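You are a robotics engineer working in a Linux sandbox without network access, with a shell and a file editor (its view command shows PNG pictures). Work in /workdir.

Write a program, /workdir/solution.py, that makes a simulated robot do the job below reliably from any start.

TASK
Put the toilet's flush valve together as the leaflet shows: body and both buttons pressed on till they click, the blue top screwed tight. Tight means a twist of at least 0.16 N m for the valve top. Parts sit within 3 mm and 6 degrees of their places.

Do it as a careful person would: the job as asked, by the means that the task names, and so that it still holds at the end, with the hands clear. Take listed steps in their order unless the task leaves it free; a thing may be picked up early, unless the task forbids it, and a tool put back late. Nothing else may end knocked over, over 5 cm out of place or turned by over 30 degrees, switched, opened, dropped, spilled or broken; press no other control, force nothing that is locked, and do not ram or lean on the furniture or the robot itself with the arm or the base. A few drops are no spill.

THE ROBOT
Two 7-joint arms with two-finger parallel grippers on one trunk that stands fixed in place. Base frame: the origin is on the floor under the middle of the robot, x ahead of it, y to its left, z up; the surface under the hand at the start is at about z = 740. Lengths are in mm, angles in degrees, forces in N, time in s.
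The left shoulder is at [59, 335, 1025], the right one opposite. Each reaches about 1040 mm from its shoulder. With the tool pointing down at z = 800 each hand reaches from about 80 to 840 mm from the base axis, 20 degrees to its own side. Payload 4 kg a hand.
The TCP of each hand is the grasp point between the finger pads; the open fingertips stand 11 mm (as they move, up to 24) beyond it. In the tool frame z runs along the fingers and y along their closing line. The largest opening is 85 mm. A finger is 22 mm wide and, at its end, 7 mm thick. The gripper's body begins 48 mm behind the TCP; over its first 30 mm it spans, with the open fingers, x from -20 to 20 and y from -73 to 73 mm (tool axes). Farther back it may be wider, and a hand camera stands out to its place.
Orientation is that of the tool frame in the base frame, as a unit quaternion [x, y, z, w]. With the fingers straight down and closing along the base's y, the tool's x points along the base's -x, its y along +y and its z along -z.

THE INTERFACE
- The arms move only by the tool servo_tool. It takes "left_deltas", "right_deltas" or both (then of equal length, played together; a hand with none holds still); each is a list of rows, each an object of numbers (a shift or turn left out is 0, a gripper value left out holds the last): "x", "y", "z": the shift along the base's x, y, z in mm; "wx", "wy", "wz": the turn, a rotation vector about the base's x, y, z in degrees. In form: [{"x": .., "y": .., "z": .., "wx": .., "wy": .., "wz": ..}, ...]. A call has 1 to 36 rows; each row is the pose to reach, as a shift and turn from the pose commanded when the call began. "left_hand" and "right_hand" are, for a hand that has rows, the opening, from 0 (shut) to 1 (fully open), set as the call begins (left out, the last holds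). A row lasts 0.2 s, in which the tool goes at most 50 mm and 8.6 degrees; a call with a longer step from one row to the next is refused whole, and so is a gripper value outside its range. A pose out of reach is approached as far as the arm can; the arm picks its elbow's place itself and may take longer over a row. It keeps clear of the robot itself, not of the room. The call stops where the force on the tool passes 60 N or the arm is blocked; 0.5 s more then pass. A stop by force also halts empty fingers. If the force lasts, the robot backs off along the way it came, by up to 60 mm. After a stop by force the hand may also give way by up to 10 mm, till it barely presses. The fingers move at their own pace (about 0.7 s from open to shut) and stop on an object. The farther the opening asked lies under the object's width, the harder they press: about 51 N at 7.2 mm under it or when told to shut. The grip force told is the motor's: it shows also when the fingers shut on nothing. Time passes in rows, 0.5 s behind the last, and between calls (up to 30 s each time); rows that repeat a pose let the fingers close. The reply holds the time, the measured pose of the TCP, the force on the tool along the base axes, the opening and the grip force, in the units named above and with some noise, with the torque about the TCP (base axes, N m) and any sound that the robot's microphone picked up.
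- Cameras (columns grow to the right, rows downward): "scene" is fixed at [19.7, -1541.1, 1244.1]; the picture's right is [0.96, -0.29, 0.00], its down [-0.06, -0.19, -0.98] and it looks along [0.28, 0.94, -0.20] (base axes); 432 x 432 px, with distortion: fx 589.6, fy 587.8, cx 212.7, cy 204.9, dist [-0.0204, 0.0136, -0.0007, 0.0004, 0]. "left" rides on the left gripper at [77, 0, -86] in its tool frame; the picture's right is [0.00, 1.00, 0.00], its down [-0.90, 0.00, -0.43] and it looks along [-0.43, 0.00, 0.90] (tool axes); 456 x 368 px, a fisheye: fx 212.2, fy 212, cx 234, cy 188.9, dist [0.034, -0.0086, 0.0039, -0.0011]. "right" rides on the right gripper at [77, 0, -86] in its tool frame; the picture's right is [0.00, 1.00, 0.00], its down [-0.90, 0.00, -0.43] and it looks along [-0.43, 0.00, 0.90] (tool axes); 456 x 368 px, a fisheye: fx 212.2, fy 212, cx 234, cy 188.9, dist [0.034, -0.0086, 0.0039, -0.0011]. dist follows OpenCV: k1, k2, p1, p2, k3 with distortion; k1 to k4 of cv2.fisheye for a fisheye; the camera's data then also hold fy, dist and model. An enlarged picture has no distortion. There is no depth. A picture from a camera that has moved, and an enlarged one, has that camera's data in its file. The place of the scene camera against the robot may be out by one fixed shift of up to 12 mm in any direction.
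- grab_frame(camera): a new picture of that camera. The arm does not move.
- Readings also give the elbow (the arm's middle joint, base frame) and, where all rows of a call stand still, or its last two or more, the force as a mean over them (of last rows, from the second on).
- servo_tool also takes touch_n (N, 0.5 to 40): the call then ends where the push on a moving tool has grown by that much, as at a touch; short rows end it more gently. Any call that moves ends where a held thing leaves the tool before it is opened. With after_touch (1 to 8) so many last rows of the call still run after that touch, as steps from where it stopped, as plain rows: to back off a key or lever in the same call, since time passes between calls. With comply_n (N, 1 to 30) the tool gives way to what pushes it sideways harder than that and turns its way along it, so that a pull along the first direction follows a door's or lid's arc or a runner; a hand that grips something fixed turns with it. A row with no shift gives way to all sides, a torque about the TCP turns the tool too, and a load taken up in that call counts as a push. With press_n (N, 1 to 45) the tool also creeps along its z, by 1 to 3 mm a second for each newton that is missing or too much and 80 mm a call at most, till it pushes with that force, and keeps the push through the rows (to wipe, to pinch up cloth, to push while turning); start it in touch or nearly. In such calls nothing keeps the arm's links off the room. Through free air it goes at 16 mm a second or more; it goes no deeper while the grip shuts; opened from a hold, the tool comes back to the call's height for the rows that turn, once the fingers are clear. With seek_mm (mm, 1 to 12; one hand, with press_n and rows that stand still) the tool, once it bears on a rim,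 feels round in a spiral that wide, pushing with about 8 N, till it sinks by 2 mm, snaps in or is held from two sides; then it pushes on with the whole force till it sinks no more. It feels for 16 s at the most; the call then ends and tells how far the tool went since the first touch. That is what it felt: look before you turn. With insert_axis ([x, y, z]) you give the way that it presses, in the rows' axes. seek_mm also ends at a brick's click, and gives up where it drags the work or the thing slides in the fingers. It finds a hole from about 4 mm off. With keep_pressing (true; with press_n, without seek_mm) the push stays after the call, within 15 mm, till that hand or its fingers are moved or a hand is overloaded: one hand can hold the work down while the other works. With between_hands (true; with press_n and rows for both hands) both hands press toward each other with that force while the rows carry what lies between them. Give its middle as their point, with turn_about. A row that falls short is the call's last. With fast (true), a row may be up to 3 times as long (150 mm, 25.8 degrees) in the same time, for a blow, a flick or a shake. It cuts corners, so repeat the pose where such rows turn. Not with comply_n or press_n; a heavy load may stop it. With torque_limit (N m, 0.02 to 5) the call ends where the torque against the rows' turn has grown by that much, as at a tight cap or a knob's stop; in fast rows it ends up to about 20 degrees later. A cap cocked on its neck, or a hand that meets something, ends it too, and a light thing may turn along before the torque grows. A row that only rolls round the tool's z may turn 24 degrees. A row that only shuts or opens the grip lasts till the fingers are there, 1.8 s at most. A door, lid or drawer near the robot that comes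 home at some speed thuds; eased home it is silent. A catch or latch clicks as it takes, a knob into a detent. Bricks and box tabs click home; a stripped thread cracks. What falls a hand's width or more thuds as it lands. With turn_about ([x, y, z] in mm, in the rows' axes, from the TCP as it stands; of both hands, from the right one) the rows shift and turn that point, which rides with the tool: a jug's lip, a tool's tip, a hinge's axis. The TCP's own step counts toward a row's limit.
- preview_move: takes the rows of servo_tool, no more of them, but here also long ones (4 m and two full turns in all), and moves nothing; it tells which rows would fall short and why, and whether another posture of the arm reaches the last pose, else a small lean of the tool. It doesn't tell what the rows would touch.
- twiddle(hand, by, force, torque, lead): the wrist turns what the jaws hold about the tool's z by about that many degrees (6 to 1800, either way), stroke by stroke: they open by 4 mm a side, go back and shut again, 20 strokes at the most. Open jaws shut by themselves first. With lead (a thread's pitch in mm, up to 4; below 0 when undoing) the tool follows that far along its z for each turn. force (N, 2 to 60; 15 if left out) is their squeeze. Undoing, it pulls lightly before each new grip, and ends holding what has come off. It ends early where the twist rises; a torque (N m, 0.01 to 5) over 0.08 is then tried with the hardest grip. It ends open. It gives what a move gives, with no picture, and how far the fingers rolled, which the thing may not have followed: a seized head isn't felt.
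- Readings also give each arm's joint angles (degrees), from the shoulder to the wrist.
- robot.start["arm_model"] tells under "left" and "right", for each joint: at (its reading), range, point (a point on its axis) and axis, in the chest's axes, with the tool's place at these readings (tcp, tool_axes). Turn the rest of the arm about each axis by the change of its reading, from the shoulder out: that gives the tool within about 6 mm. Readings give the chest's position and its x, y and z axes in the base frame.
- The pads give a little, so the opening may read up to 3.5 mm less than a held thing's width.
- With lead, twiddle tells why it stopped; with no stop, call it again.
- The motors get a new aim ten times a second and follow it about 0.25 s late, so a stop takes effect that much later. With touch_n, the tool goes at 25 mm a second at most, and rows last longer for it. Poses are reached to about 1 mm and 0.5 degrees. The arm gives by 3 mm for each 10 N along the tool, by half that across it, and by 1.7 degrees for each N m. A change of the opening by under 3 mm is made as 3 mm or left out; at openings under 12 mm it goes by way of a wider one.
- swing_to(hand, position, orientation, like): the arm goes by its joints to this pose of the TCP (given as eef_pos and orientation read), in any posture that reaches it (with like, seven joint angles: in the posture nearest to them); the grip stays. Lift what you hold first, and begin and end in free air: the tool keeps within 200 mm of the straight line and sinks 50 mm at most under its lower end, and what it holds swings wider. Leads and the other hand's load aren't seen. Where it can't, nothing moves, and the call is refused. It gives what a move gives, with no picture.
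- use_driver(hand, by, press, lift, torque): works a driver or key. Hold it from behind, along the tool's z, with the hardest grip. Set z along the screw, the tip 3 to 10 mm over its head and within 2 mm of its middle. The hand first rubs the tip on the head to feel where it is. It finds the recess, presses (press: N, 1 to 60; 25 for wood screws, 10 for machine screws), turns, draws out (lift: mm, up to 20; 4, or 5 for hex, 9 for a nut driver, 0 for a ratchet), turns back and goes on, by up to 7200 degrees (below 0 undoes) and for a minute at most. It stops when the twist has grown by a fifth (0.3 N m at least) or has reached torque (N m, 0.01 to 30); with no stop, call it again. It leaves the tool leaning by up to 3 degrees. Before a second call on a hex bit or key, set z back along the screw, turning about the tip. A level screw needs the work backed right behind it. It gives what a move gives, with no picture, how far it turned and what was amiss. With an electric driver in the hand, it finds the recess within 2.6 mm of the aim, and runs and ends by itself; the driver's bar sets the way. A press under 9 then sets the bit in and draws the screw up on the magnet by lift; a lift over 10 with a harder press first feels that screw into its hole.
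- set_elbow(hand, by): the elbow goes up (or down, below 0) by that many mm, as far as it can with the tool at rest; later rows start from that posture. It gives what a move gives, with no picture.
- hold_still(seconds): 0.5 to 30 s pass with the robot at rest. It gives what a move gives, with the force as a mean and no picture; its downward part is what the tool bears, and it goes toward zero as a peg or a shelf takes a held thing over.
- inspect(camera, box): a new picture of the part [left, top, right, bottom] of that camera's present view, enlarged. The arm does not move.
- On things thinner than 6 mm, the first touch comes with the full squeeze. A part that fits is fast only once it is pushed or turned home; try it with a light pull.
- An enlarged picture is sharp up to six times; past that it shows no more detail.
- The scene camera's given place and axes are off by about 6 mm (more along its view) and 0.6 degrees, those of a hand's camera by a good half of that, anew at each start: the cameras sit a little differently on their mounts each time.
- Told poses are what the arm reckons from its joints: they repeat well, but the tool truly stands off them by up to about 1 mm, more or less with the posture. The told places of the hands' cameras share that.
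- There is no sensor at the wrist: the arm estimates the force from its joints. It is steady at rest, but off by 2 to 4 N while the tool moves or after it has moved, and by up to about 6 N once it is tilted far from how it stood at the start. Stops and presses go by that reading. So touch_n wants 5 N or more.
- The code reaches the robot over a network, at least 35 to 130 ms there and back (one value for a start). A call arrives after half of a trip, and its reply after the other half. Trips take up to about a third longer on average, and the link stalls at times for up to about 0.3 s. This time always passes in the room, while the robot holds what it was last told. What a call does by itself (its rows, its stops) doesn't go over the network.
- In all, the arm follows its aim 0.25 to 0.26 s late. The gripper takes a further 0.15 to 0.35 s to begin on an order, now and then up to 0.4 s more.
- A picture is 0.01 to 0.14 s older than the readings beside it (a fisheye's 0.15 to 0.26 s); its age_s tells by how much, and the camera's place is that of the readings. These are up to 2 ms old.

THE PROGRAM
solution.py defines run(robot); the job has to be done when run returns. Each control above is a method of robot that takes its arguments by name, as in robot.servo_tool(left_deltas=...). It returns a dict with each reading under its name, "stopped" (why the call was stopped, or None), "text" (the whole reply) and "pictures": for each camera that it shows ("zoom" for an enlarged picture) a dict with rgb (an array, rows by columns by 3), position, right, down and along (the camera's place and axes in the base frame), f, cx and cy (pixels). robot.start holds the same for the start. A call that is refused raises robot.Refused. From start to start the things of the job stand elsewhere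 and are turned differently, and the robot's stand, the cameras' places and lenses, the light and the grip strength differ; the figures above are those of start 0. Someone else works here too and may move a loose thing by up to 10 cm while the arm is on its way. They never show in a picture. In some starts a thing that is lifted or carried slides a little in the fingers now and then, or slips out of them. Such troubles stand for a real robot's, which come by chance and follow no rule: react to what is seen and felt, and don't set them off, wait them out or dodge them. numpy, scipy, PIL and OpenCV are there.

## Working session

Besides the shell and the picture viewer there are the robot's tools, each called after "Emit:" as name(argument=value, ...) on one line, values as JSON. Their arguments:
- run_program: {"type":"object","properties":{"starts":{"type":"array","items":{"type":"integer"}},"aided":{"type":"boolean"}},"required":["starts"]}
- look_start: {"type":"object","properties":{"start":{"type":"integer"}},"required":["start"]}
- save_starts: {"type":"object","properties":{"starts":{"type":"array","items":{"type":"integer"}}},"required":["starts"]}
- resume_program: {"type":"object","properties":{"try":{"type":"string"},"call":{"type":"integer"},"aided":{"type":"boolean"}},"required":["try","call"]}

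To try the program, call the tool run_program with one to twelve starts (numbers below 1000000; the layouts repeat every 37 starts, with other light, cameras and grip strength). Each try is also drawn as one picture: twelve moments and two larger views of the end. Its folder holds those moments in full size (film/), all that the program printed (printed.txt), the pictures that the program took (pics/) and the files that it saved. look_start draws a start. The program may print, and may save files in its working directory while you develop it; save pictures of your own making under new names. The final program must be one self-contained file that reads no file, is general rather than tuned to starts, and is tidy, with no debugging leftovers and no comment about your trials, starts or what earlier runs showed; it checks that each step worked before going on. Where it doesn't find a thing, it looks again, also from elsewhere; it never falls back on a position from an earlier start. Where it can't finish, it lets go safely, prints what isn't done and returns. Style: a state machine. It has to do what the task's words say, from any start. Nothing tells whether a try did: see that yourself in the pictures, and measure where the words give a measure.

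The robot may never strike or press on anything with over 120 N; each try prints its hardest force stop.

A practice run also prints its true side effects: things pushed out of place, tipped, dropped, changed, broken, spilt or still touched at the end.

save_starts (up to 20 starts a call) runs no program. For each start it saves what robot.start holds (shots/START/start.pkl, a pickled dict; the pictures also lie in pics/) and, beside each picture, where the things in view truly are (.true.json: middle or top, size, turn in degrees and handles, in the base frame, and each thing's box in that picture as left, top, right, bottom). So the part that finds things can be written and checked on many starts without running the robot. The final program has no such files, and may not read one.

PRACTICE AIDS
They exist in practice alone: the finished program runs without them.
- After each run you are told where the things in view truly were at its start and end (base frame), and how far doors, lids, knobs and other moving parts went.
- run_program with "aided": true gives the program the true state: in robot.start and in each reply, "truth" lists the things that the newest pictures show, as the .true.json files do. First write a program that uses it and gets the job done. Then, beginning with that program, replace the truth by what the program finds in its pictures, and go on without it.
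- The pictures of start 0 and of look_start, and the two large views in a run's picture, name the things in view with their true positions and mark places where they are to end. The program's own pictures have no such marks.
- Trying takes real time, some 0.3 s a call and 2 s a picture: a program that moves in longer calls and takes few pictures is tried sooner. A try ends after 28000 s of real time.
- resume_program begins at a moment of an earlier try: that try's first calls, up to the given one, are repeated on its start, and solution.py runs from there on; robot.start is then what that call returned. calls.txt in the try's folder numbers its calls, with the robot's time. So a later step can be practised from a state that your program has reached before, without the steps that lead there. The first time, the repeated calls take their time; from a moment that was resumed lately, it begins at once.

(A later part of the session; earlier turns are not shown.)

View /workdir/m.png

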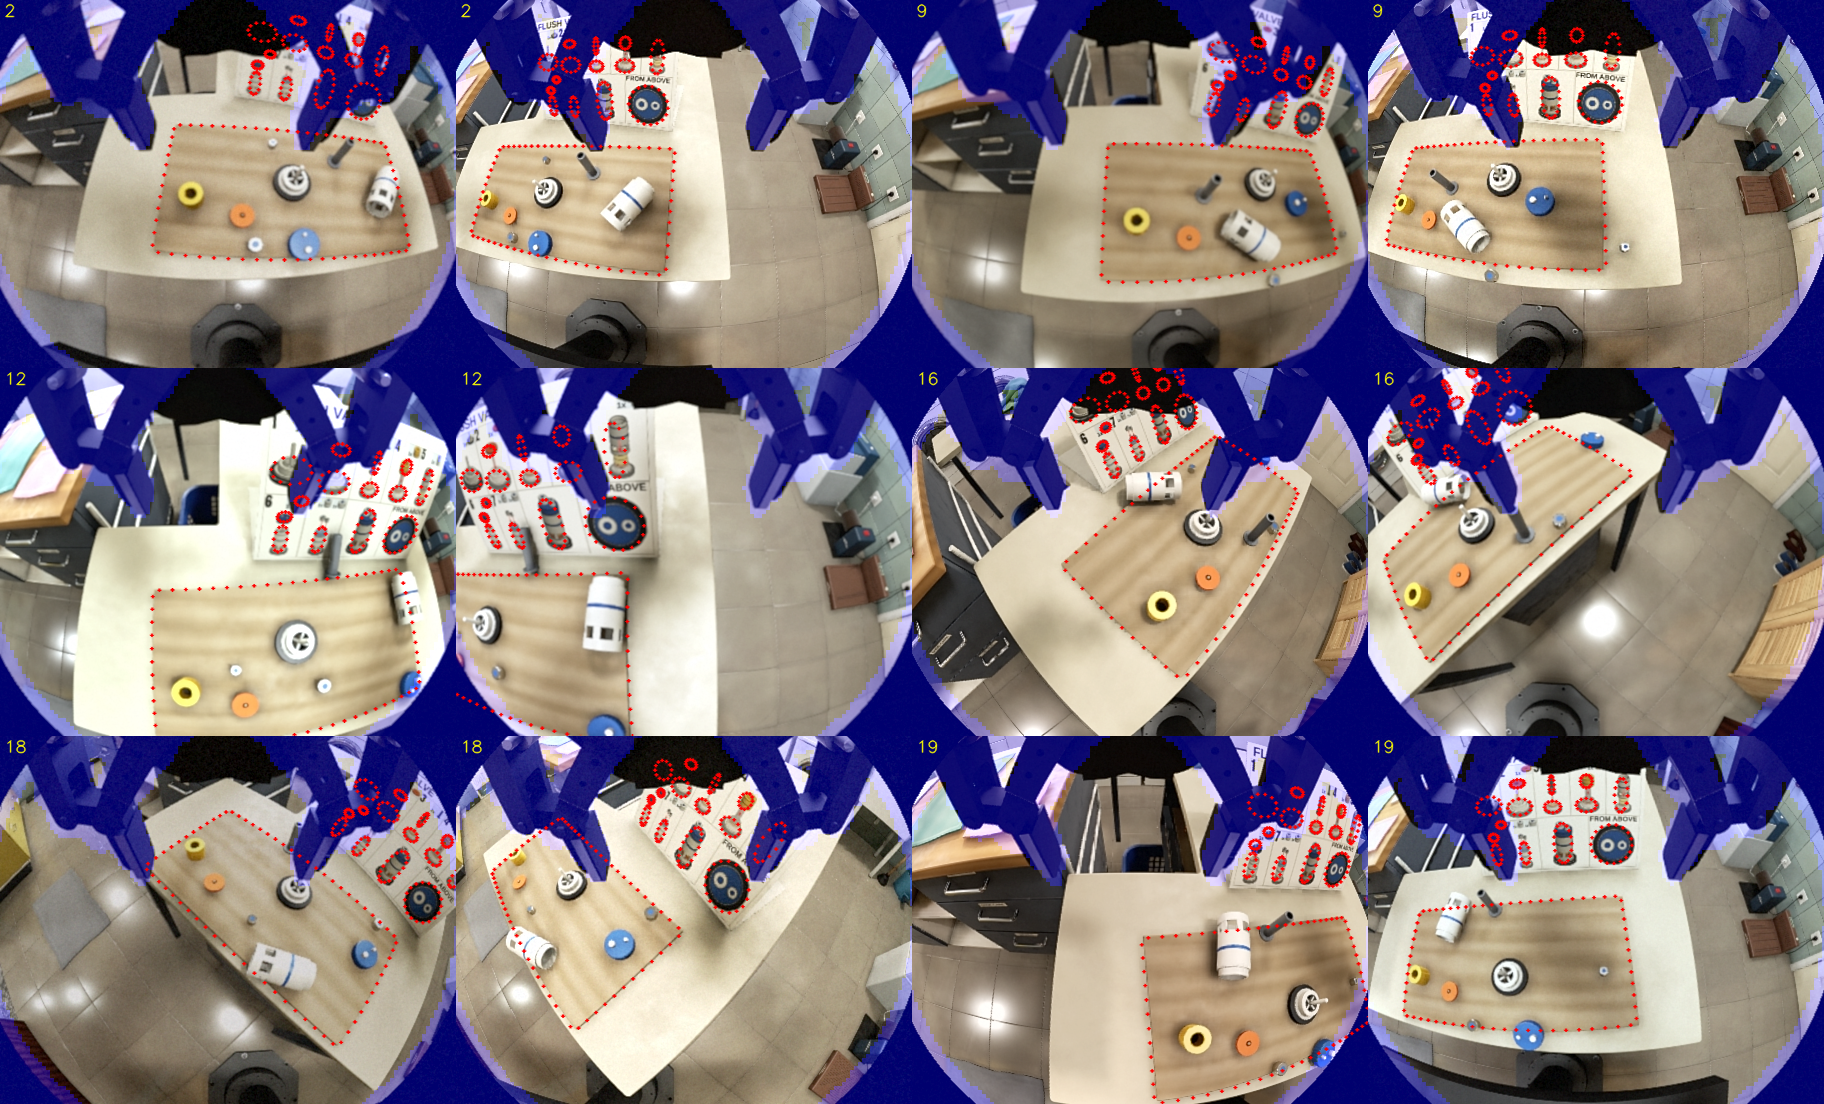

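```bash
cd /workdir && ls && cat src/a_base.py src/b_shapes.py src/c_hand.py
```

```text
e1.py
e10.py
e2.py
e3.py
e4.py
e5.py
e6.py
e7.py
e8.py
e9.py
fits.pkl
float_fit.png
k1.py
lb_fit.png
m.png
m1.py
m2.png
m2.py
m3.png
meas.py
mk.sh
montage.py
mounts.pkl
obs.pkl
out_fit.png
pics
pr.sh
runs
sb_fit.png
shots
solution.py
src
start0
t1.py
t2.py
t3.py
t4.py
t5.py
t6.py
t7.py
t8.py
t9.py
top_fit.png
truth.py
tube_fit.png
vis.py
wash_fit.png
xlib.py
"""Assembles the toilet's flush valve with two arms and their hand cameras.

The parts are solids of revolution. They are found by fitting their profiles to the edges and colours in the
pictures, and moved along paths that are checked against a model of the arms and of everything on the table.
Lengths are in mm, angles in degrees, forces in N. A pose of the tool is a point and a rotation matrix.
"""
from dataclasses import dataclass, field, replace
from functools import cached_property, lru_cache
from itertools import product

import cv2
import numpy as np
from scipy import ndimage
from scipy.spatial import cKDTree
from scipy.spatial.transform import Rotation

UP = np.array([0.0, 0.0, 1.0])
TABLE_Z = 740.0
BOARD_Z = 748.0
BOARD_HALF = np.array([145.0, 280.0])


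# ---------------------------------------------------------------------------------------------------- geometry

def length(v):
    return np.linalg.norm(v, axis=-1)


def unit(v):
    v = np.asarray(v, float)
    return v / np.maximum(length(v)[..., None], 1e-9)


def turn(axis, degrees):
    return Rotation.from_rotvec(unit(axis) * degrees, degrees=True).as_matrix()


def turn_between(start, end):
    """The rotation vector that takes one orientation to another."""
    return Rotation.from_matrix(end @ np.swapaxes(start, -1, -2)).as_rotvec(degrees=True)


def angle(a, b):
    return np.degrees(np.arccos(np.clip(unit(a) @ unit(b), -1, 1)))


def heading(degrees):
    return np.array([np.cos(np.radians(degrees)), np.sin(np.radians(degrees)), 0.0])


def across(axis):
    """A unit vector square to the axis; level unless the axis is upright."""
    side = np.cross(UP, axis)
    return unit(side if length(side) > 1e-3 else np.cross([1.0, 0.0, 0.0], axis))


def ramp(x, low, high):
    return np.clip((x - low) / (high - low), 0, 1)


def segment(a, b, step):
    """Points spread evenly between two points, and the direction at each."""
    a, b = np.asarray(a, float), np.asarray(b, float)
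    count = max(1, round(length(b - a) / step))
    return a + (np.arange(count)[:, None] + 0.5) / count * (b - a), np.tile(unit(b - a), (count, 1))


def circle(radius, height, step):
    """Points spread evenly round a circle about the z axis, and the direction at each."""
    count = max(12, round(2 * np.pi * radius / step))
    c, s = np.cos(np.arange(count) * 2 * np.pi / count), np.sin(np.arange(count) * 2 * np.pi / count)
    return np.column_stack([radius * c, radius * s, 0 * c + height]), np.column_stack([-s, c, 0 * c])


def join(curves):
    return tuple(np.concatenate(column) for column in zip(*curves))


# ------------------------------------------------------------------------------------------------------- parts

COLOURS = ("orange", "yellow", "blue", "white", "dark")
ORANGE, YELLOW, BLUE, WHITE, DARK = range(5)


class Shape:
    """A solid of revolution. A profile lists corners as radius, height and the colour of the face that follows."""

    def __init__(self, name, *profiles):
        self.name = name
        self.corners = np.array([corner[:2] for profile in profiles for corner in profile], float)
        self.faces = [(np.array(a[:2], float), np.array(b[:2], float), a[2] if len(a) > 2 else None)
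                      for profile in profiles for a, b in zip(profile, profile[1:] + profile[:1]) if a[0] or b[0]]
        self.radius, self.height = self.corners.max(axis=0)
        self.size = np.hypot(self.radius, self.height / 2)
        walls = [(a[0], b[1]) for a, b, _ in self.faces if a[0] == b[0] and b[1] > a[1]]
        self.cylinders = {(r, self.corners[self.corners[:, 0] > r - 2, 1].max()) for r, _ in walls}

    def outline(self, eye):
        """Rims and silhouette lines for an eye in the shape's x-z plane."""
        step = self.size / 14
        curves = [circle(r, h, step) for r, h in self.corners if r > 0]
        for a, b, _ in self.faces:
            if a[0] == b[0] < eye[0] and b[1] - a[1] > 2:
                x = a[0] ** 2 / eye[0]
                y = np.sqrt(a[0] ** 2 - x ** 2)
                curves += [segment([x, side, a[1]], [x, side, b[1]], step / 2) for side in (y, -y)]
        return join(curves)

    @cached_property
    def paint(self):
        """Points on the coloured faces, and their colours."""
        step = self.size / 5
        rings = [(circle(r, h, step)[0], colour) for a, b, colour in self.faces if colour is not None
                 for r, h in segment(a, b, step)[0]]
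        return join([(points, np.full(len(points), colour)) for points, colour in rings])

    @cached_property
    def skin(self):
        """Points on the outer rims and walls, for checks of clearance."""
        hull = cv2.convexHull(np.float32(np.vstack([self.corners, [[0, 0]]]))).reshape(-1, 2)
        rims = [a for a in hull if a[0] > 0]
        rims += [p for a, b, _ in self.faces if b[1] - a[1] > 15 for p in segment(a, b, 15)[0]]
        return np.concatenate([circle(r, h, 12)[0] for r, h in rims])


@dataclass(frozen=True, eq=False)
class Solid:
    """A shape at a place: the middle of its foot and the direction from there to its top."""
    shape: Shape
    foot: np.ndarray
    axis: np.ndarray
    score: float = 0.0

    def at(self, height):
        return self.foot + height * self.axis

    @property
    def middle(self):
        return self.at(self.shape.height / 2)

    @property
    def tilt(self):
        return angle(self.axis, UP)

    def frame(self, toward):
        side = np.cross(self.axis, toward)
        y = unit(side) if length(side) > 1e-6 else across(self.axis)
        return np.column_stack([np.cross(y, self.axis), y, self.axis])

    def skin(self):
        return self.foot + self.shape.skin @ self.frame(UP).T

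    def moved(self, shift, rotation=np.eye(3)):
        return replace(self, foot=rotation @ self.foot + shift, axis=rotation @ self.axis)

    def distance(self, points):
        """Distance from points to the stack of cylinders that holds the solid; below zero inside."""
        offset = points - self.foot
        h = offset @ self.axis
        r = np.sqrt(np.maximum((offset ** 2).sum(-1) - h ** 2, 0))
        nearest = np.inf
        for radius, top in self.shape.cylinders:
            out, over = r - radius, np.maximum(h - top, -h)
            nearest = np.minimum(nearest, np.hypot(np.maximum(out, 0), np.maximum(over, 0))
                                 + np.minimum(np.maximum(out, over), 0))
        return nearest

    def hides(self, points, eye):
        """Which points have a face of this solid between them and the eye."""
        frame = self.frame(UP)
        start, ray = (points - self.foot) @ frame, unit(eye - points) @ frame
        rise = np.where(abs(ray[:, 2:]) < 1e-4, 1e-4, ray[:, 2:])
        (r, h), (dr, dh) = np.array([(a, b - a) for a, b, _ in self.shape.faces]).transpose(1, 2, 0)
        t, dt = (h - start[:, 2:]) / rise, dh / rise
        x, y = start[:, :1] + t * ray[:, :1], start[:, 1:2] + t * ray[:, 1:2]
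        dx, dy = dt * ray[:, :1], dt * ray[:, 1:2]
        a, b, c = dx * dx + dy * dy - dr * dr + 1e-12, x * dx + y * dy - r * dr, x * x + y * y - r * r
        square = b * b - a * c
        share = (-b + np.sqrt(abs(square)) * np.array([1, -1])[:, None, None]) / a
        reach = t + share * dt
        hit = (square >= 0) & (share > -1e-6) & (share < 1 + 1e-6) & (reach > 0.4)
        return (hit & (reach < length(eye - points)[:, None])).any(axis=(0, 2))


def button(name, radius, bore, dot):
    return Shape(name, [(0, 11), (bore, 11), (bore, 1.2), (bore + 1.2, 0), (radius, 0.2), (radius, 15.8),
                        (radius - 1.2, 17), (dot, 17.2, BLUE), (0, 17.2)])


def stem(name, radius):
    return Shape(name, [(0, 0), (radius, 0, WHITE), (radius, 9), (radius - 1, 10, WHITE), (0, 10)])


OUTLET = Shape("outlet", [(17, 0), (39.8, 0), (40.3, 1.5, DARK), (40.3, 10.3), (39.5, 12, DARK), (31, 12), (31, 15.5, WHITE),
                          (25.2, 16, WHITE), (25.2, 28.5), (23.7, 30, WHITE), (17, 29.8)],
               [(0, 26), (4, 26, WHITE), (4, 70.5), (2.5, 72), (0, 72)])
WASHER = Shape("washer", [(5.4, 0, ORANGE), (21.9, 0.3, ORANGE), (21.9, 5.7, ORANGE), (5.4, 6), (4.6, 5.2), (4.6, 0.8)])
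TUBE = Shape("tube", [(7, 0, DARK), (18, 0.2), (18, 3.6, DARK), (10, 4, DARK), (10, 82.8), (8.8, 84), (7, 84)])
FLOAT = Shape("float", [(12.2, 0, YELLOW), (22, 0.2, YELLOW), (22, 17.3, YELLOW), (22, 33.7, YELLOW), (12.2, 34),
                        (10.7, 32.5), (10.7, 1.5)])
BODY = Shape("body", [(27, 0), (28.8, 0, WHITE), (28.8, 15), (28.8, 33, WHITE), (28.8, 60, BLUE), (28.8, 66, WHITE), (28.8, 96),
                      (24.8, 96, WHITE), (24.8, 107), (23.8, 108), (22, 108), (22, 93), (25.7, 93), (25.7, 1.3)])
TOP = Shape("top", [(0, 16, BLUE), (25.5, 16), (25.5, 1.5), (27, 0), (29.3, 0.2, BLUE), (29.3, 17.6), (28, 18.9, BLUE), (0, 19)])
LARGE_BUTTON = button("large button", 13, 6.2, 5.8)
SMALL_BUTTON = button("small button", 9, 3.9, 4.0)
LARGE_STEM = stem("large stem", 6)
SMALL_STEM = stem("small stem", 3.65)


# ------------------------------------------------------------------------------------------------- hand and arm

CAMERA_AT = np.array([77.0, 0.0, -86.0])
CAMERA_AXES = np.array([[0, 1, 0], [-0.9028, 0, -0.4301], [-0.4301, 0, 0.9028]])
FULL_OPENING = 85.0
LINK = 57.15


def link_angle(opening):
    return np.arcsin((opening / 2 - 5.3) / LINK)


def tip_reach(opening):
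    """How far the fingertips stand beyond the TCP."""
    return LINK * np.cos(link_angle(opening)) - 32.6


@lru_cache(maxsize=None)
def hand_balls(opening):
    """The hand in its tool frame, as balls: x, y, z, radius and the room that each is to keep."""
    half, tip = opening / 2, tip_reach(opening)
    swing = link_angle(FULL_OPENING) - link_angle(opening) - 0.12
    inner_joint, outer_joint = np.array([half + 7.4, tip - 44.3]), np.array([half + 25.3, tip - 50.8])
    knuckle = np.array([30.6, -83.5]) + 31.7 * np.array([np.cos(swing), np.sin(swing)])
    finger = [(x, half + 3.5, z, 3.5, 0) for x in (-7.5, 0, 7.5) for z in tip - np.linspace(3.5, 34, 6)]
    finger += [(0, half + 7.5, tip - back, 7, 0) for back in (14, 24, 34)]
    finger += [(x, *p, 7.5, 1) for x in (-12, 0, 12) for p in np.linspace(inner_joint, [12.7, -77], 5)]
    finger += [(x, *p, 8.5, 1) for x in (-6, 6) for p in np.linspace(outer_joint, knuckle, 4)]
    finger += [(0, *(inner_joint + outer_joint) / 2 + [0, 4], 10, 1)]
    finger += [(x, 20, -88, 21, 2) for x in (-17, 17)] + [(62, 24, -165, 25, 6)]
    palm = [(0, 0, z, 45, 4) for z in (-120, -160, -200)] + [(-40, 0, z, 22, 4) for z in (-100, -115)]
    palm += [(72, 0, -98, 28, 4), (50, 0, -125, 25, 4)]
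    return np.array(finger + [(x, -y, *rest) for x, y, *rest in finger] + palm)


def pad_outline(opening):
    """The edges of the finger pads that the hand's camera sees, in the tool frame."""
    tip = tip_reach(opening) + 0.7
    corner = np.array([6.1, 0, tip - 4.7]) + 4.7 * unit([86 + tip, 0, 66])
    lines = [([-10.85, 0, tip - 36], [-10.85, 0, tip - 5]), ([6, 0, tip], [-6, 0, tip]), (corner, corner + [0, 6, 0]),
             ([10.85, 1.6, tip - 36], [10.85, 1.6, tip - 5]), ([10.85, 6.65, tip - 36], [10.85, 6.65, tip - 5]),
             ([10.85, 2, tip - 37.3], [10.85, 6.5, tip - 37.3])]
    inner = [0, opening / 2 - 0.07, 0]
    return join([segment((np.add(a, inner)) * [1, side, 1], np.add(b, inner) * [1, side, 1], length(np.subtract(a, b)) / 12)
                 for a, b in lines for side in (1, -1)])
```

```bash
cd /workdir && cat src/d_vision.py
```

```text
# ------------------------------------------------------------------------------------------------------ vision

BINS = 8
WOOD = np.array([165.0, 135.0, 100.0])


class Picture:
    """A hand camera's picture, with its edges and colour maps."""

    def __init__(self, shot, eye, balls=(), gain=1.0):
        self.rgb = shot["rgb"].astype(np.float32)
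        self.eye, self.gain = eye, gain
        self.axes = np.array([shot["right"], shot["down"], shot["along"]], float)
        self.focal = np.array([shot["f"], shot.get("fy", shot["f"])])
        self.centre = np.array([shot["cx"], shot["cy"]])
        self.fisheye = shot["dist"] if shot.get("model") == "fisheye" else None
        self.extent = np.array(self.rgb.shape[1::-1])
        self.free = self.sight_range(balls)

    def sight_range(self, balls):
        """How far each pixel sees before it meets the hand; zero outside the lens's circle."""
        rays = self.ray(np.indices(self.extent[::-1] // 4 + 1)[::-1].transpose(1, 2, 0) * 4.0)
        free = np.where(rays @ self.axes[2] > 0.48, 1e4, 0).astype(np.float32)
        for *centre, radius in balls:
            offset = centre - self.eye
            if length(offset) > radius + 20:
                free[rays @ offset > np.sqrt(offset @ offset - radius ** 2)] = 0 * radius + length(offset)
        rows, columns = (np.indices(self.extent[::-1]) + 2) // 4
        return free[np.minimum(rows, len(free) - 1), np.minimum(columns, free.shape[1] - 1)]

    def project(self, points):
        local = (points - self.eye) @ self.axes.T
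        if self.fisheye is None:
            return local[..., :2] / np.maximum(local[..., 2:], 1e-3) * self.focal + self.centre
        off = np.maximum(np.hypot(local[..., 0], local[..., 1]), 1e-9)
        theta = np.minimum(np.arctan2(off, local[..., 2]), 1.4)
        return local[..., :2] * (theta * self.bending(theta) / off)[..., None] * self.focal + self.centre

    def bending(self, theta):
        return np.polyval([*self.fisheye[::-1], 1], theta ** 2)

    def ray(self, pixels):
        xy = (pixels - self.centre) / self.focal
        ahead = np.ones(xy.shape[:-1] + (1,))
        if self.fisheye is not None:
            bent = theta = np.maximum(length(xy), 1e-9)[..., None]
            for _ in range(4):
                theta = bent / self.bending(theta)
            xy, ahead = xy / bent * np.sin(theta), np.cos(theta)
        return unit(np.concatenate([xy, ahead], -1) @ self.axes)

    def scale(self, point):
        """Pixels for a millimetre at a point."""
        depth = length(point - self.eye) if self.fisheye is not None else (point - self.eye) @ self.axes[2]
        return self.focal[0] / max(depth, 1)

    def cells(self, points):
        """The row and column at which points fall, kept inside the picture."""
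        pixels = np.clip(self.project(points) + 0.5, 0, self.extent - 1).astype(int)
        return pixels[..., 1], pixels[..., 0]

    def shows(self, points):
        rows, columns = self.cells(points)
        inside = (rows > 1) & (columns > 1) & (rows < self.extent[1] - 2) & (columns < self.extent[0] - 2)
        return inside & (self.free[rows, columns] > length(points - self.eye))

    def trace(self, points, directions):
        """Where curve points fall in the picture, and the normals of the curve there."""
        pixels = self.project(points)
        along = unit(self.project(points + 0.05 * directions) - pixels)
        return pixels, along[:, ::-1] * [1, -1]

    @cached_property
    def edges(self):
        """Edge points to a fraction of a pixel, and their normals."""
        image = cv2.GaussianBlur(self.rgb, (0, 0), 0.8 if self.fisheye is not None else 1.2)
        gx, gy = cv2.Sobel(image, -1, 1, 0) / 8, cv2.Sobel(image, -1, 0, 1) / 8
        xx, xy, yy = (gx * gx).mean(-1), (gx * gy).mean(-1), (gy * gy).mean(-1)
        strength = np.sqrt((xx + yy + np.hypot(xx - yy, 2 * xy)) / 2)
        slope = np.arctan2(2 * xy, xx - yy) / 2
        nx, ny = np.cos(slope), np.sin(slope)
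        y, x = np.indices(strength.shape, np.float32)
        ahead, behind = (cv2.remap(strength, x + s * nx, y + s * ny, cv2.INTER_LINEAR) for s in (1, -1))
        contrast = strength / (image.mean(-1) + 60)
        ridge = (strength > ahead) & (strength >= behind) & (contrast > np.clip(3.5 * np.median(contrast), 0.015, 0.03))
        _, labels, stats, _ = cv2.connectedComponentsWithStats(np.uint8(ridge))
        keep = (labels > 0) & (stats[labels, cv2.CC_STAT_AREA] >= 8)
        normals = np.column_stack([nx[keep], ny[keep]])
        offset = (behind - ahead)[keep] / (2 * (ahead + behind - 2 * strength)[keep])
        return np.column_stack([x[keep], y[keep]]) + offset[:, None] * normals, normals

    @cached_property
    def edge_tree(self):
        return cKDTree(self.edges[0])

    @cached_property
    def edge_gaps(self):
        """For each band of directions, the distance from every pixel to the nearest edge that runs that way."""
        points, normals = self.edges
        x, y = np.clip(np.rint(points).astype(int), 0, self.extent - 1).T
        gaps = []
        for band in range(BINS):
            alike = abs(normals @ heading(180 * band / BINS)[:2]) > np.cos(0.9 * np.pi / BINS)
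            blank = np.ones(self.free.shape, np.uint8)
            blank[y[alike], x[alike]] = 0
            gaps.append(cv2.distanceTransform(blank, cv2.DIST_L2, 3))
        return np.array(gaps)

    @cached_property
    def tones(self):
        """The logarithms of red, green and blue, with the camera's colour cast taken out."""
        return np.log(cv2.GaussianBlur(self.rgb, (0, 0), 0.7) * self.gain + 6).transpose(2, 0, 1)

    @cached_property
    def colours(self):
        """For each of the parts' colours, how much every pixel looks like it."""
        r, g, b = self.tones
        red, yellow = r - g, g - b
        grey = ramp(red + yellow, 0.42, 0.25) * ramp(red + yellow, -0.55, -0.35)
        return np.array([ramp(red, 0.35, 0.55) * ramp(yellow, 0.1, 0.3),
                         ramp(yellow, 0.55, 0.8) * ramp(red, 0.55, 0.4),
                         ramp(red + yellow, -0.2, -0.5),
                         grey * ramp(g, np.log(45), np.log(85)),
                         grey * ramp(g, np.log(150), np.log(95))])

    def agreement(self, sketch, slack, shifts=np.zeros((1, 3))):
        """How well the picture bears out a sketch's edges (within slack pixels) and colours, for each shift."""
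        _, normals = self.trace(sketch.points, sketch.directions)
        bands = np.rint(np.arctan2(normals[:, 1], normals[:, 0]) / np.pi * BINS).astype(int) % BINS
        gaps = self.edge_gaps[(bands, *self.cells(sketch.points + shifts[:, None]))]
        paint = self.colours[(sketch.colours, *self.cells(sketch.spots + shifts[:, None]))]
        paint = [paint[:, sketch.colours == colour].mean(-1) for colour in set(sketch.colours)]
        edges = ramp(gaps, 1.5 * slack, 0.5 * slack).sum(-1) / max(len(bands), 30)
        return edges * (0.3 + 0.7 * np.mean(paint or [0.6], axis=0))

    def pair(self, pixels, normals, gate):
        """Matches curve points with the edge points that are nearest to them and to no other curve."""
        points, edge_normals = self.edges
        if min(len(points), len(pixels)) < 8:
            return np.zeros(0, int), np.zeros((0, 2))
        _, nearest = self.edge_tree.query(pixels, min(len(points), int(6 * gate) + 6))
        offsets = points[nearest] - pixels[:, None]
        cost = np.where(abs((edge_normals[nearest] * normals[:, None]).sum(-1)) > 0.93, length(offsets), np.inf)
        rows = np.flatnonzero(cost.min(1) < gate + 1)
        chosen = nearest[rows, cost[rows].argmin(1)]
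        gap = abs(((points[chosen] - pixels[rows]) * normals[rows]).sum(-1))
        _, rivals = cKDTree(pixels).query(points[chosen], 4)
        rival_gap = abs(((points[chosen, None] - pixels[rivals]) * normals[rivals]).sum(-1))
        alike = abs((normals[rivals] * normals[rows, None]).sum(-1)) > 0.93
        keep = ~(alike & (rival_gap < gap[:, None] - 0.7) & (rival_gap < 0.6 * gap[:, None])).any(1)
        return rows[keep], points[chosen[keep]]

    def register(self, sketch, prior, gates):
        """The shift and rotation that lay a sketch on the picture's edges.

        prior(shift, rotation) gives further residuals, in standard deviations; gates are shrinking pixel distances.
        """
        pivot = sketch.points.sum(axis=0) / max(len(sketch.points), 1)

        def motion(values):
            rotation = Rotation.from_rotvec(values[3:], degrees=True).as_matrix()
            return pivot + values[:3] - rotation @ pivot, rotation

        def residuals(values):
            shift, rotation = motion(values)
            gaps = ((self.project(sketch.points[rows] @ rotation.T + shift) - targets) * normals[rows]).sum(-1)
            return np.concatenate([gaps * weights, prior(shift, rotation)])

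        values = np.zeros(6)
        for gate in gates:
            shift, rotation = motion(values)
            pixels, normals = self.trace(sketch.points @ rotation.T + shift, sketch.directions @ rotation.T)
            rows, targets = self.pair(pixels, normals, gate)
            gaps = ((pixels[rows] - targets) * normals[rows]).sum(-1)
            weights = np.clip(1 - (gaps / gate) ** 2, 0, 1) * 30 / gate / np.sqrt(max(len(rows), 50))
            now = residuals(values)
            jacobian = np.column_stack([(residuals(values + step) - now) / 1e-3 for step in 1e-3 * np.eye(6)])
            values = values - np.linalg.solve(jacobian.T @ jacobian + 0.02 * np.eye(6), jacobian.T @ now)
        return motion(values)


@dataclass
class Sketch:
    """What a thing should look like: points on its edges with their directions, and spots with their colours."""
    points: np.ndarray
    directions: np.ndarray
    spots: np.ndarray = field(default_factory=lambda: np.zeros((0, 3)))
    colours: np.ndarray = field(default_factory=lambda: np.zeros(0, int))


def lattice(reaches, steps):
    """A grid about zero."""
    return np.array(list(product(*(np.arange(-(reach // step), reach // step + 1) * step
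                                   for reach, step in zip(reaches, steps)))))


def peaks(scores, places, count, apart):
    """The indices of the best scores whose places lie apart."""
    scores, found = scores.copy(), []
    while len(found) < count and scores.max() > 0:
        found.append(scores.argmax())
        scores[length(places - places[found[-1]]) < apart] = 0
    return found


def sketch_of(picture, solid, others=()):
    frame = solid.frame(picture.eye - solid.foot)
    points, directions = solid.shape.outline((picture.eye - solid.foot) @ frame)
    spots, colours = solid.shape.paint
    both = solid.foot + np.vstack([points, spots]) @ frame.T
    seen = picture.shows(both)
    for other in (solid, *others):
        seen &= ~other.hides(both, picture.eye)
    on_edge, on_spot = np.split(seen, [len(points)])
    return Sketch(both[:len(points)][on_edge], directions[on_edge] @ frame.T, both[len(points):][on_spot],
                  colours[on_spot])


def refine(picture, solid, prior, others=()):
    """Draws a solid onto the picture's edges and scores it. prior(solid) gives residuals in standard deviations."""
    wide = max(4.0, 0.1 * solid.shape.size * picture.scale(solid.middle))
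    for gates in (np.geomspace(wide, 2.5, 6), np.geomspace(2.5, 1.3, 4)):
        solid = solid.moved(*picture.register(sketch_of(picture, solid, others),
                                              lambda *motion: prior(solid.moved(*motion)), gates))
    score = picture.agreement(sketch_of(picture, solid, others), 1.5)[0]
    return replace(solid, score=score / (1 + (np.square(prior(solid)).sum() / 40) ** 2))


def fit(picture, guesses, reach, prior, others=(), tries=6):
    """The best match among guessed solids, each shifted by up to reach along x, y and z and then refined."""
    ranked = []
    for guess in guesses:
        scale = picture.scale(guess.middle)
        step = max(1.5 / scale, 0.06 * guess.shape.size, reach[0] / 14)
        sight = unit(guess.middle - picture.eye)
        shifts = lattice(reach, [step, step, max(step, 2)])
        shifts[:, :2] += shifts[:, 2:] * sight[:2] / min(sight[2], -0.5)
        sketch = sketch_of(picture, guess, others)
        thin = len(sketch.points) // 120 + 1
        sketch = Sketch(sketch.points[::thin], sketch.directions[::thin], sketch.spots[::3], sketch.colours[::3])
        scores = picture.agreement(sketch, step * scale, shifts) + 1e-6
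        ranked += [replace(guess.moved(shifts[best]), score=scores[best])
                   for best in peaks(scores, shifts, max(1, tries // len(guesses)), 1.5 * step)]
    ranked.sort(key=lambda solid: -solid.score)
    return max((refine(picture, solid, prior, others) for solid in ranked[:tries]), key=lambda solid: solid.score)


def find_pads(picture, point, rotation, opening):
    """How far the finger pads seem shifted in a picture from where they are, and how sure that is."""
    points, directions = pad_outline(opening)
    sketch = Sketch(point + points @ rotation.T, directions @ rotation.T)
    shifts = lattice([12, 12, 16], [1, 1, 2]) @ picture.axes
    scores = picture.agreement(sketch, picture.scale(point), shifts) + 1e-6
    results = []
    for start in shifts[peaks(scores, shifts, 4, 2.5)]:
        shift, _ = picture.register(replace(sketch, points=sketch.points + start),
                                    lambda _, turned: 1e5 * (turned - np.eye(3)).ravel(), np.geomspace(8, 1.5, 8))
        results.append((picture.agreement(sketch, 1.5, (start + shift)[None])[0] / 0.72, start + shift))
    return max(results, key=lambda result: result[0])


# -------------------------------------------------------------------------------------------- board and leaflet

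LEAFLET_SLOPE = heading(0) * np.cos(np.radians(62)) + UP * np.sin(np.radians(62))
LEAFLET_DRAWINGS = [(160, 48, 13, 30), (80, 48, 13, 30), (-20, 70, 22, 52), (-140, 68, 51, 51), (160, 180, 34, 23),
                    (80, 168, 30, 20), (0, 163, 19, 14), (-78, 165, 23, 16), (-157, 190, 15, 40), (134, 128, 12, 9),
                    (160, 96, 13, 10), (80, 225, 17, 10), (-78, 221, 13, 15), (0, 215, 6, 21)]


@dataclass(frozen=True)
class Plate:
    """A place on the table and a turn about the vertical; its x points away from the robot."""
    origin: np.ndarray
    yaw: float
    score: float = 0.0

    @cached_property
    def frame(self):
        return turn(UP, self.yaw)

    def local(self, points):
        return (points - self.origin) @ self.frame

    def world(self, points):
        return self.origin + np.asarray(points) @ self.frame.T


def board_border():
    """Points on the board's edges and the directions that lead off it."""
    corners = np.array([[1, 1, 0], [-1, 1, 0], [-1, -1, 0], [1, -1, 0]]) * [*BOARD_HALF, 0]
    points, directions = join([segment(a, b, 25) for a, b in zip(corners, np.roll(corners, -1, 0))])
    return points, np.cross(directions, UP)


def drawing_borders():
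    """Points round the leaflet's drawings and the directions that lead off them, from the middle of its lower edge."""
    face = np.array([heading(90), LEAFLET_SLOPE])
    rings = [(circle(1, 0, 18 / max(a, b))[0][:, :2], np.array([u, v]), np.array([a, b]))
             for u, v, a, b in LEAFLET_DRAWINGS]
    return join([((middle + ring * half) @ face + 2 * UP, unit(ring / half) @ face) for ring, middle, half in rings])


def find_plate(pictures, border, guess, reach, step):
    """The place near a guess at which a border is darker inside than outside. reach and step: x, y and yaw."""
    points, outward = border

    def contrast(poses, gap):
        total, count = np.zeros(len(poses)), np.zeros(len(poses))
        for yaw, picture in product(np.unique(poses[:, 2]), pictures):
            these = poses[:, 2] == yaw
            origins = guess.world(poses[these] * [1, 1, 0])[:, None]
            inside, outside = (origins + (points + side * outward) @ turn(UP, guess.yaw + yaw).T for side in (-gap, gap))
            seen = picture.shows(outside) & picture.shows(inside)
            rise = picture.tones[2][picture.cells(outside)] - picture.tones[2][picture.cells(inside)]
            total[these] += (np.clip(rise / 0.3, -1, 1) * seen).sum(-1)
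            count[these] += seen.sum(-1)
        return total / (count + 0.25 * len(points))

    poses = lattice(reach, step)
    results = []
    for pose in poses[peaks(contrast(poses, 0.8 * step[0]) + 1, poses / step, 6, 2)]:
        for share in (0.5, 0.5, 0.25, 0.25, 0.12):
            near = pose + lattice([2, 2, 2], [1, 1, 1]) * step * share
            scores = contrast(near, max(3.5, 1.2 * share * step[0]))
            pose = near[scores.argmax()]
        results.append(Plate(guess.world(pose * [1, 1, 0]), guess.yaw + pose[2], scores.max()))
    return max(results, key=lambda plate: plate.score)
```

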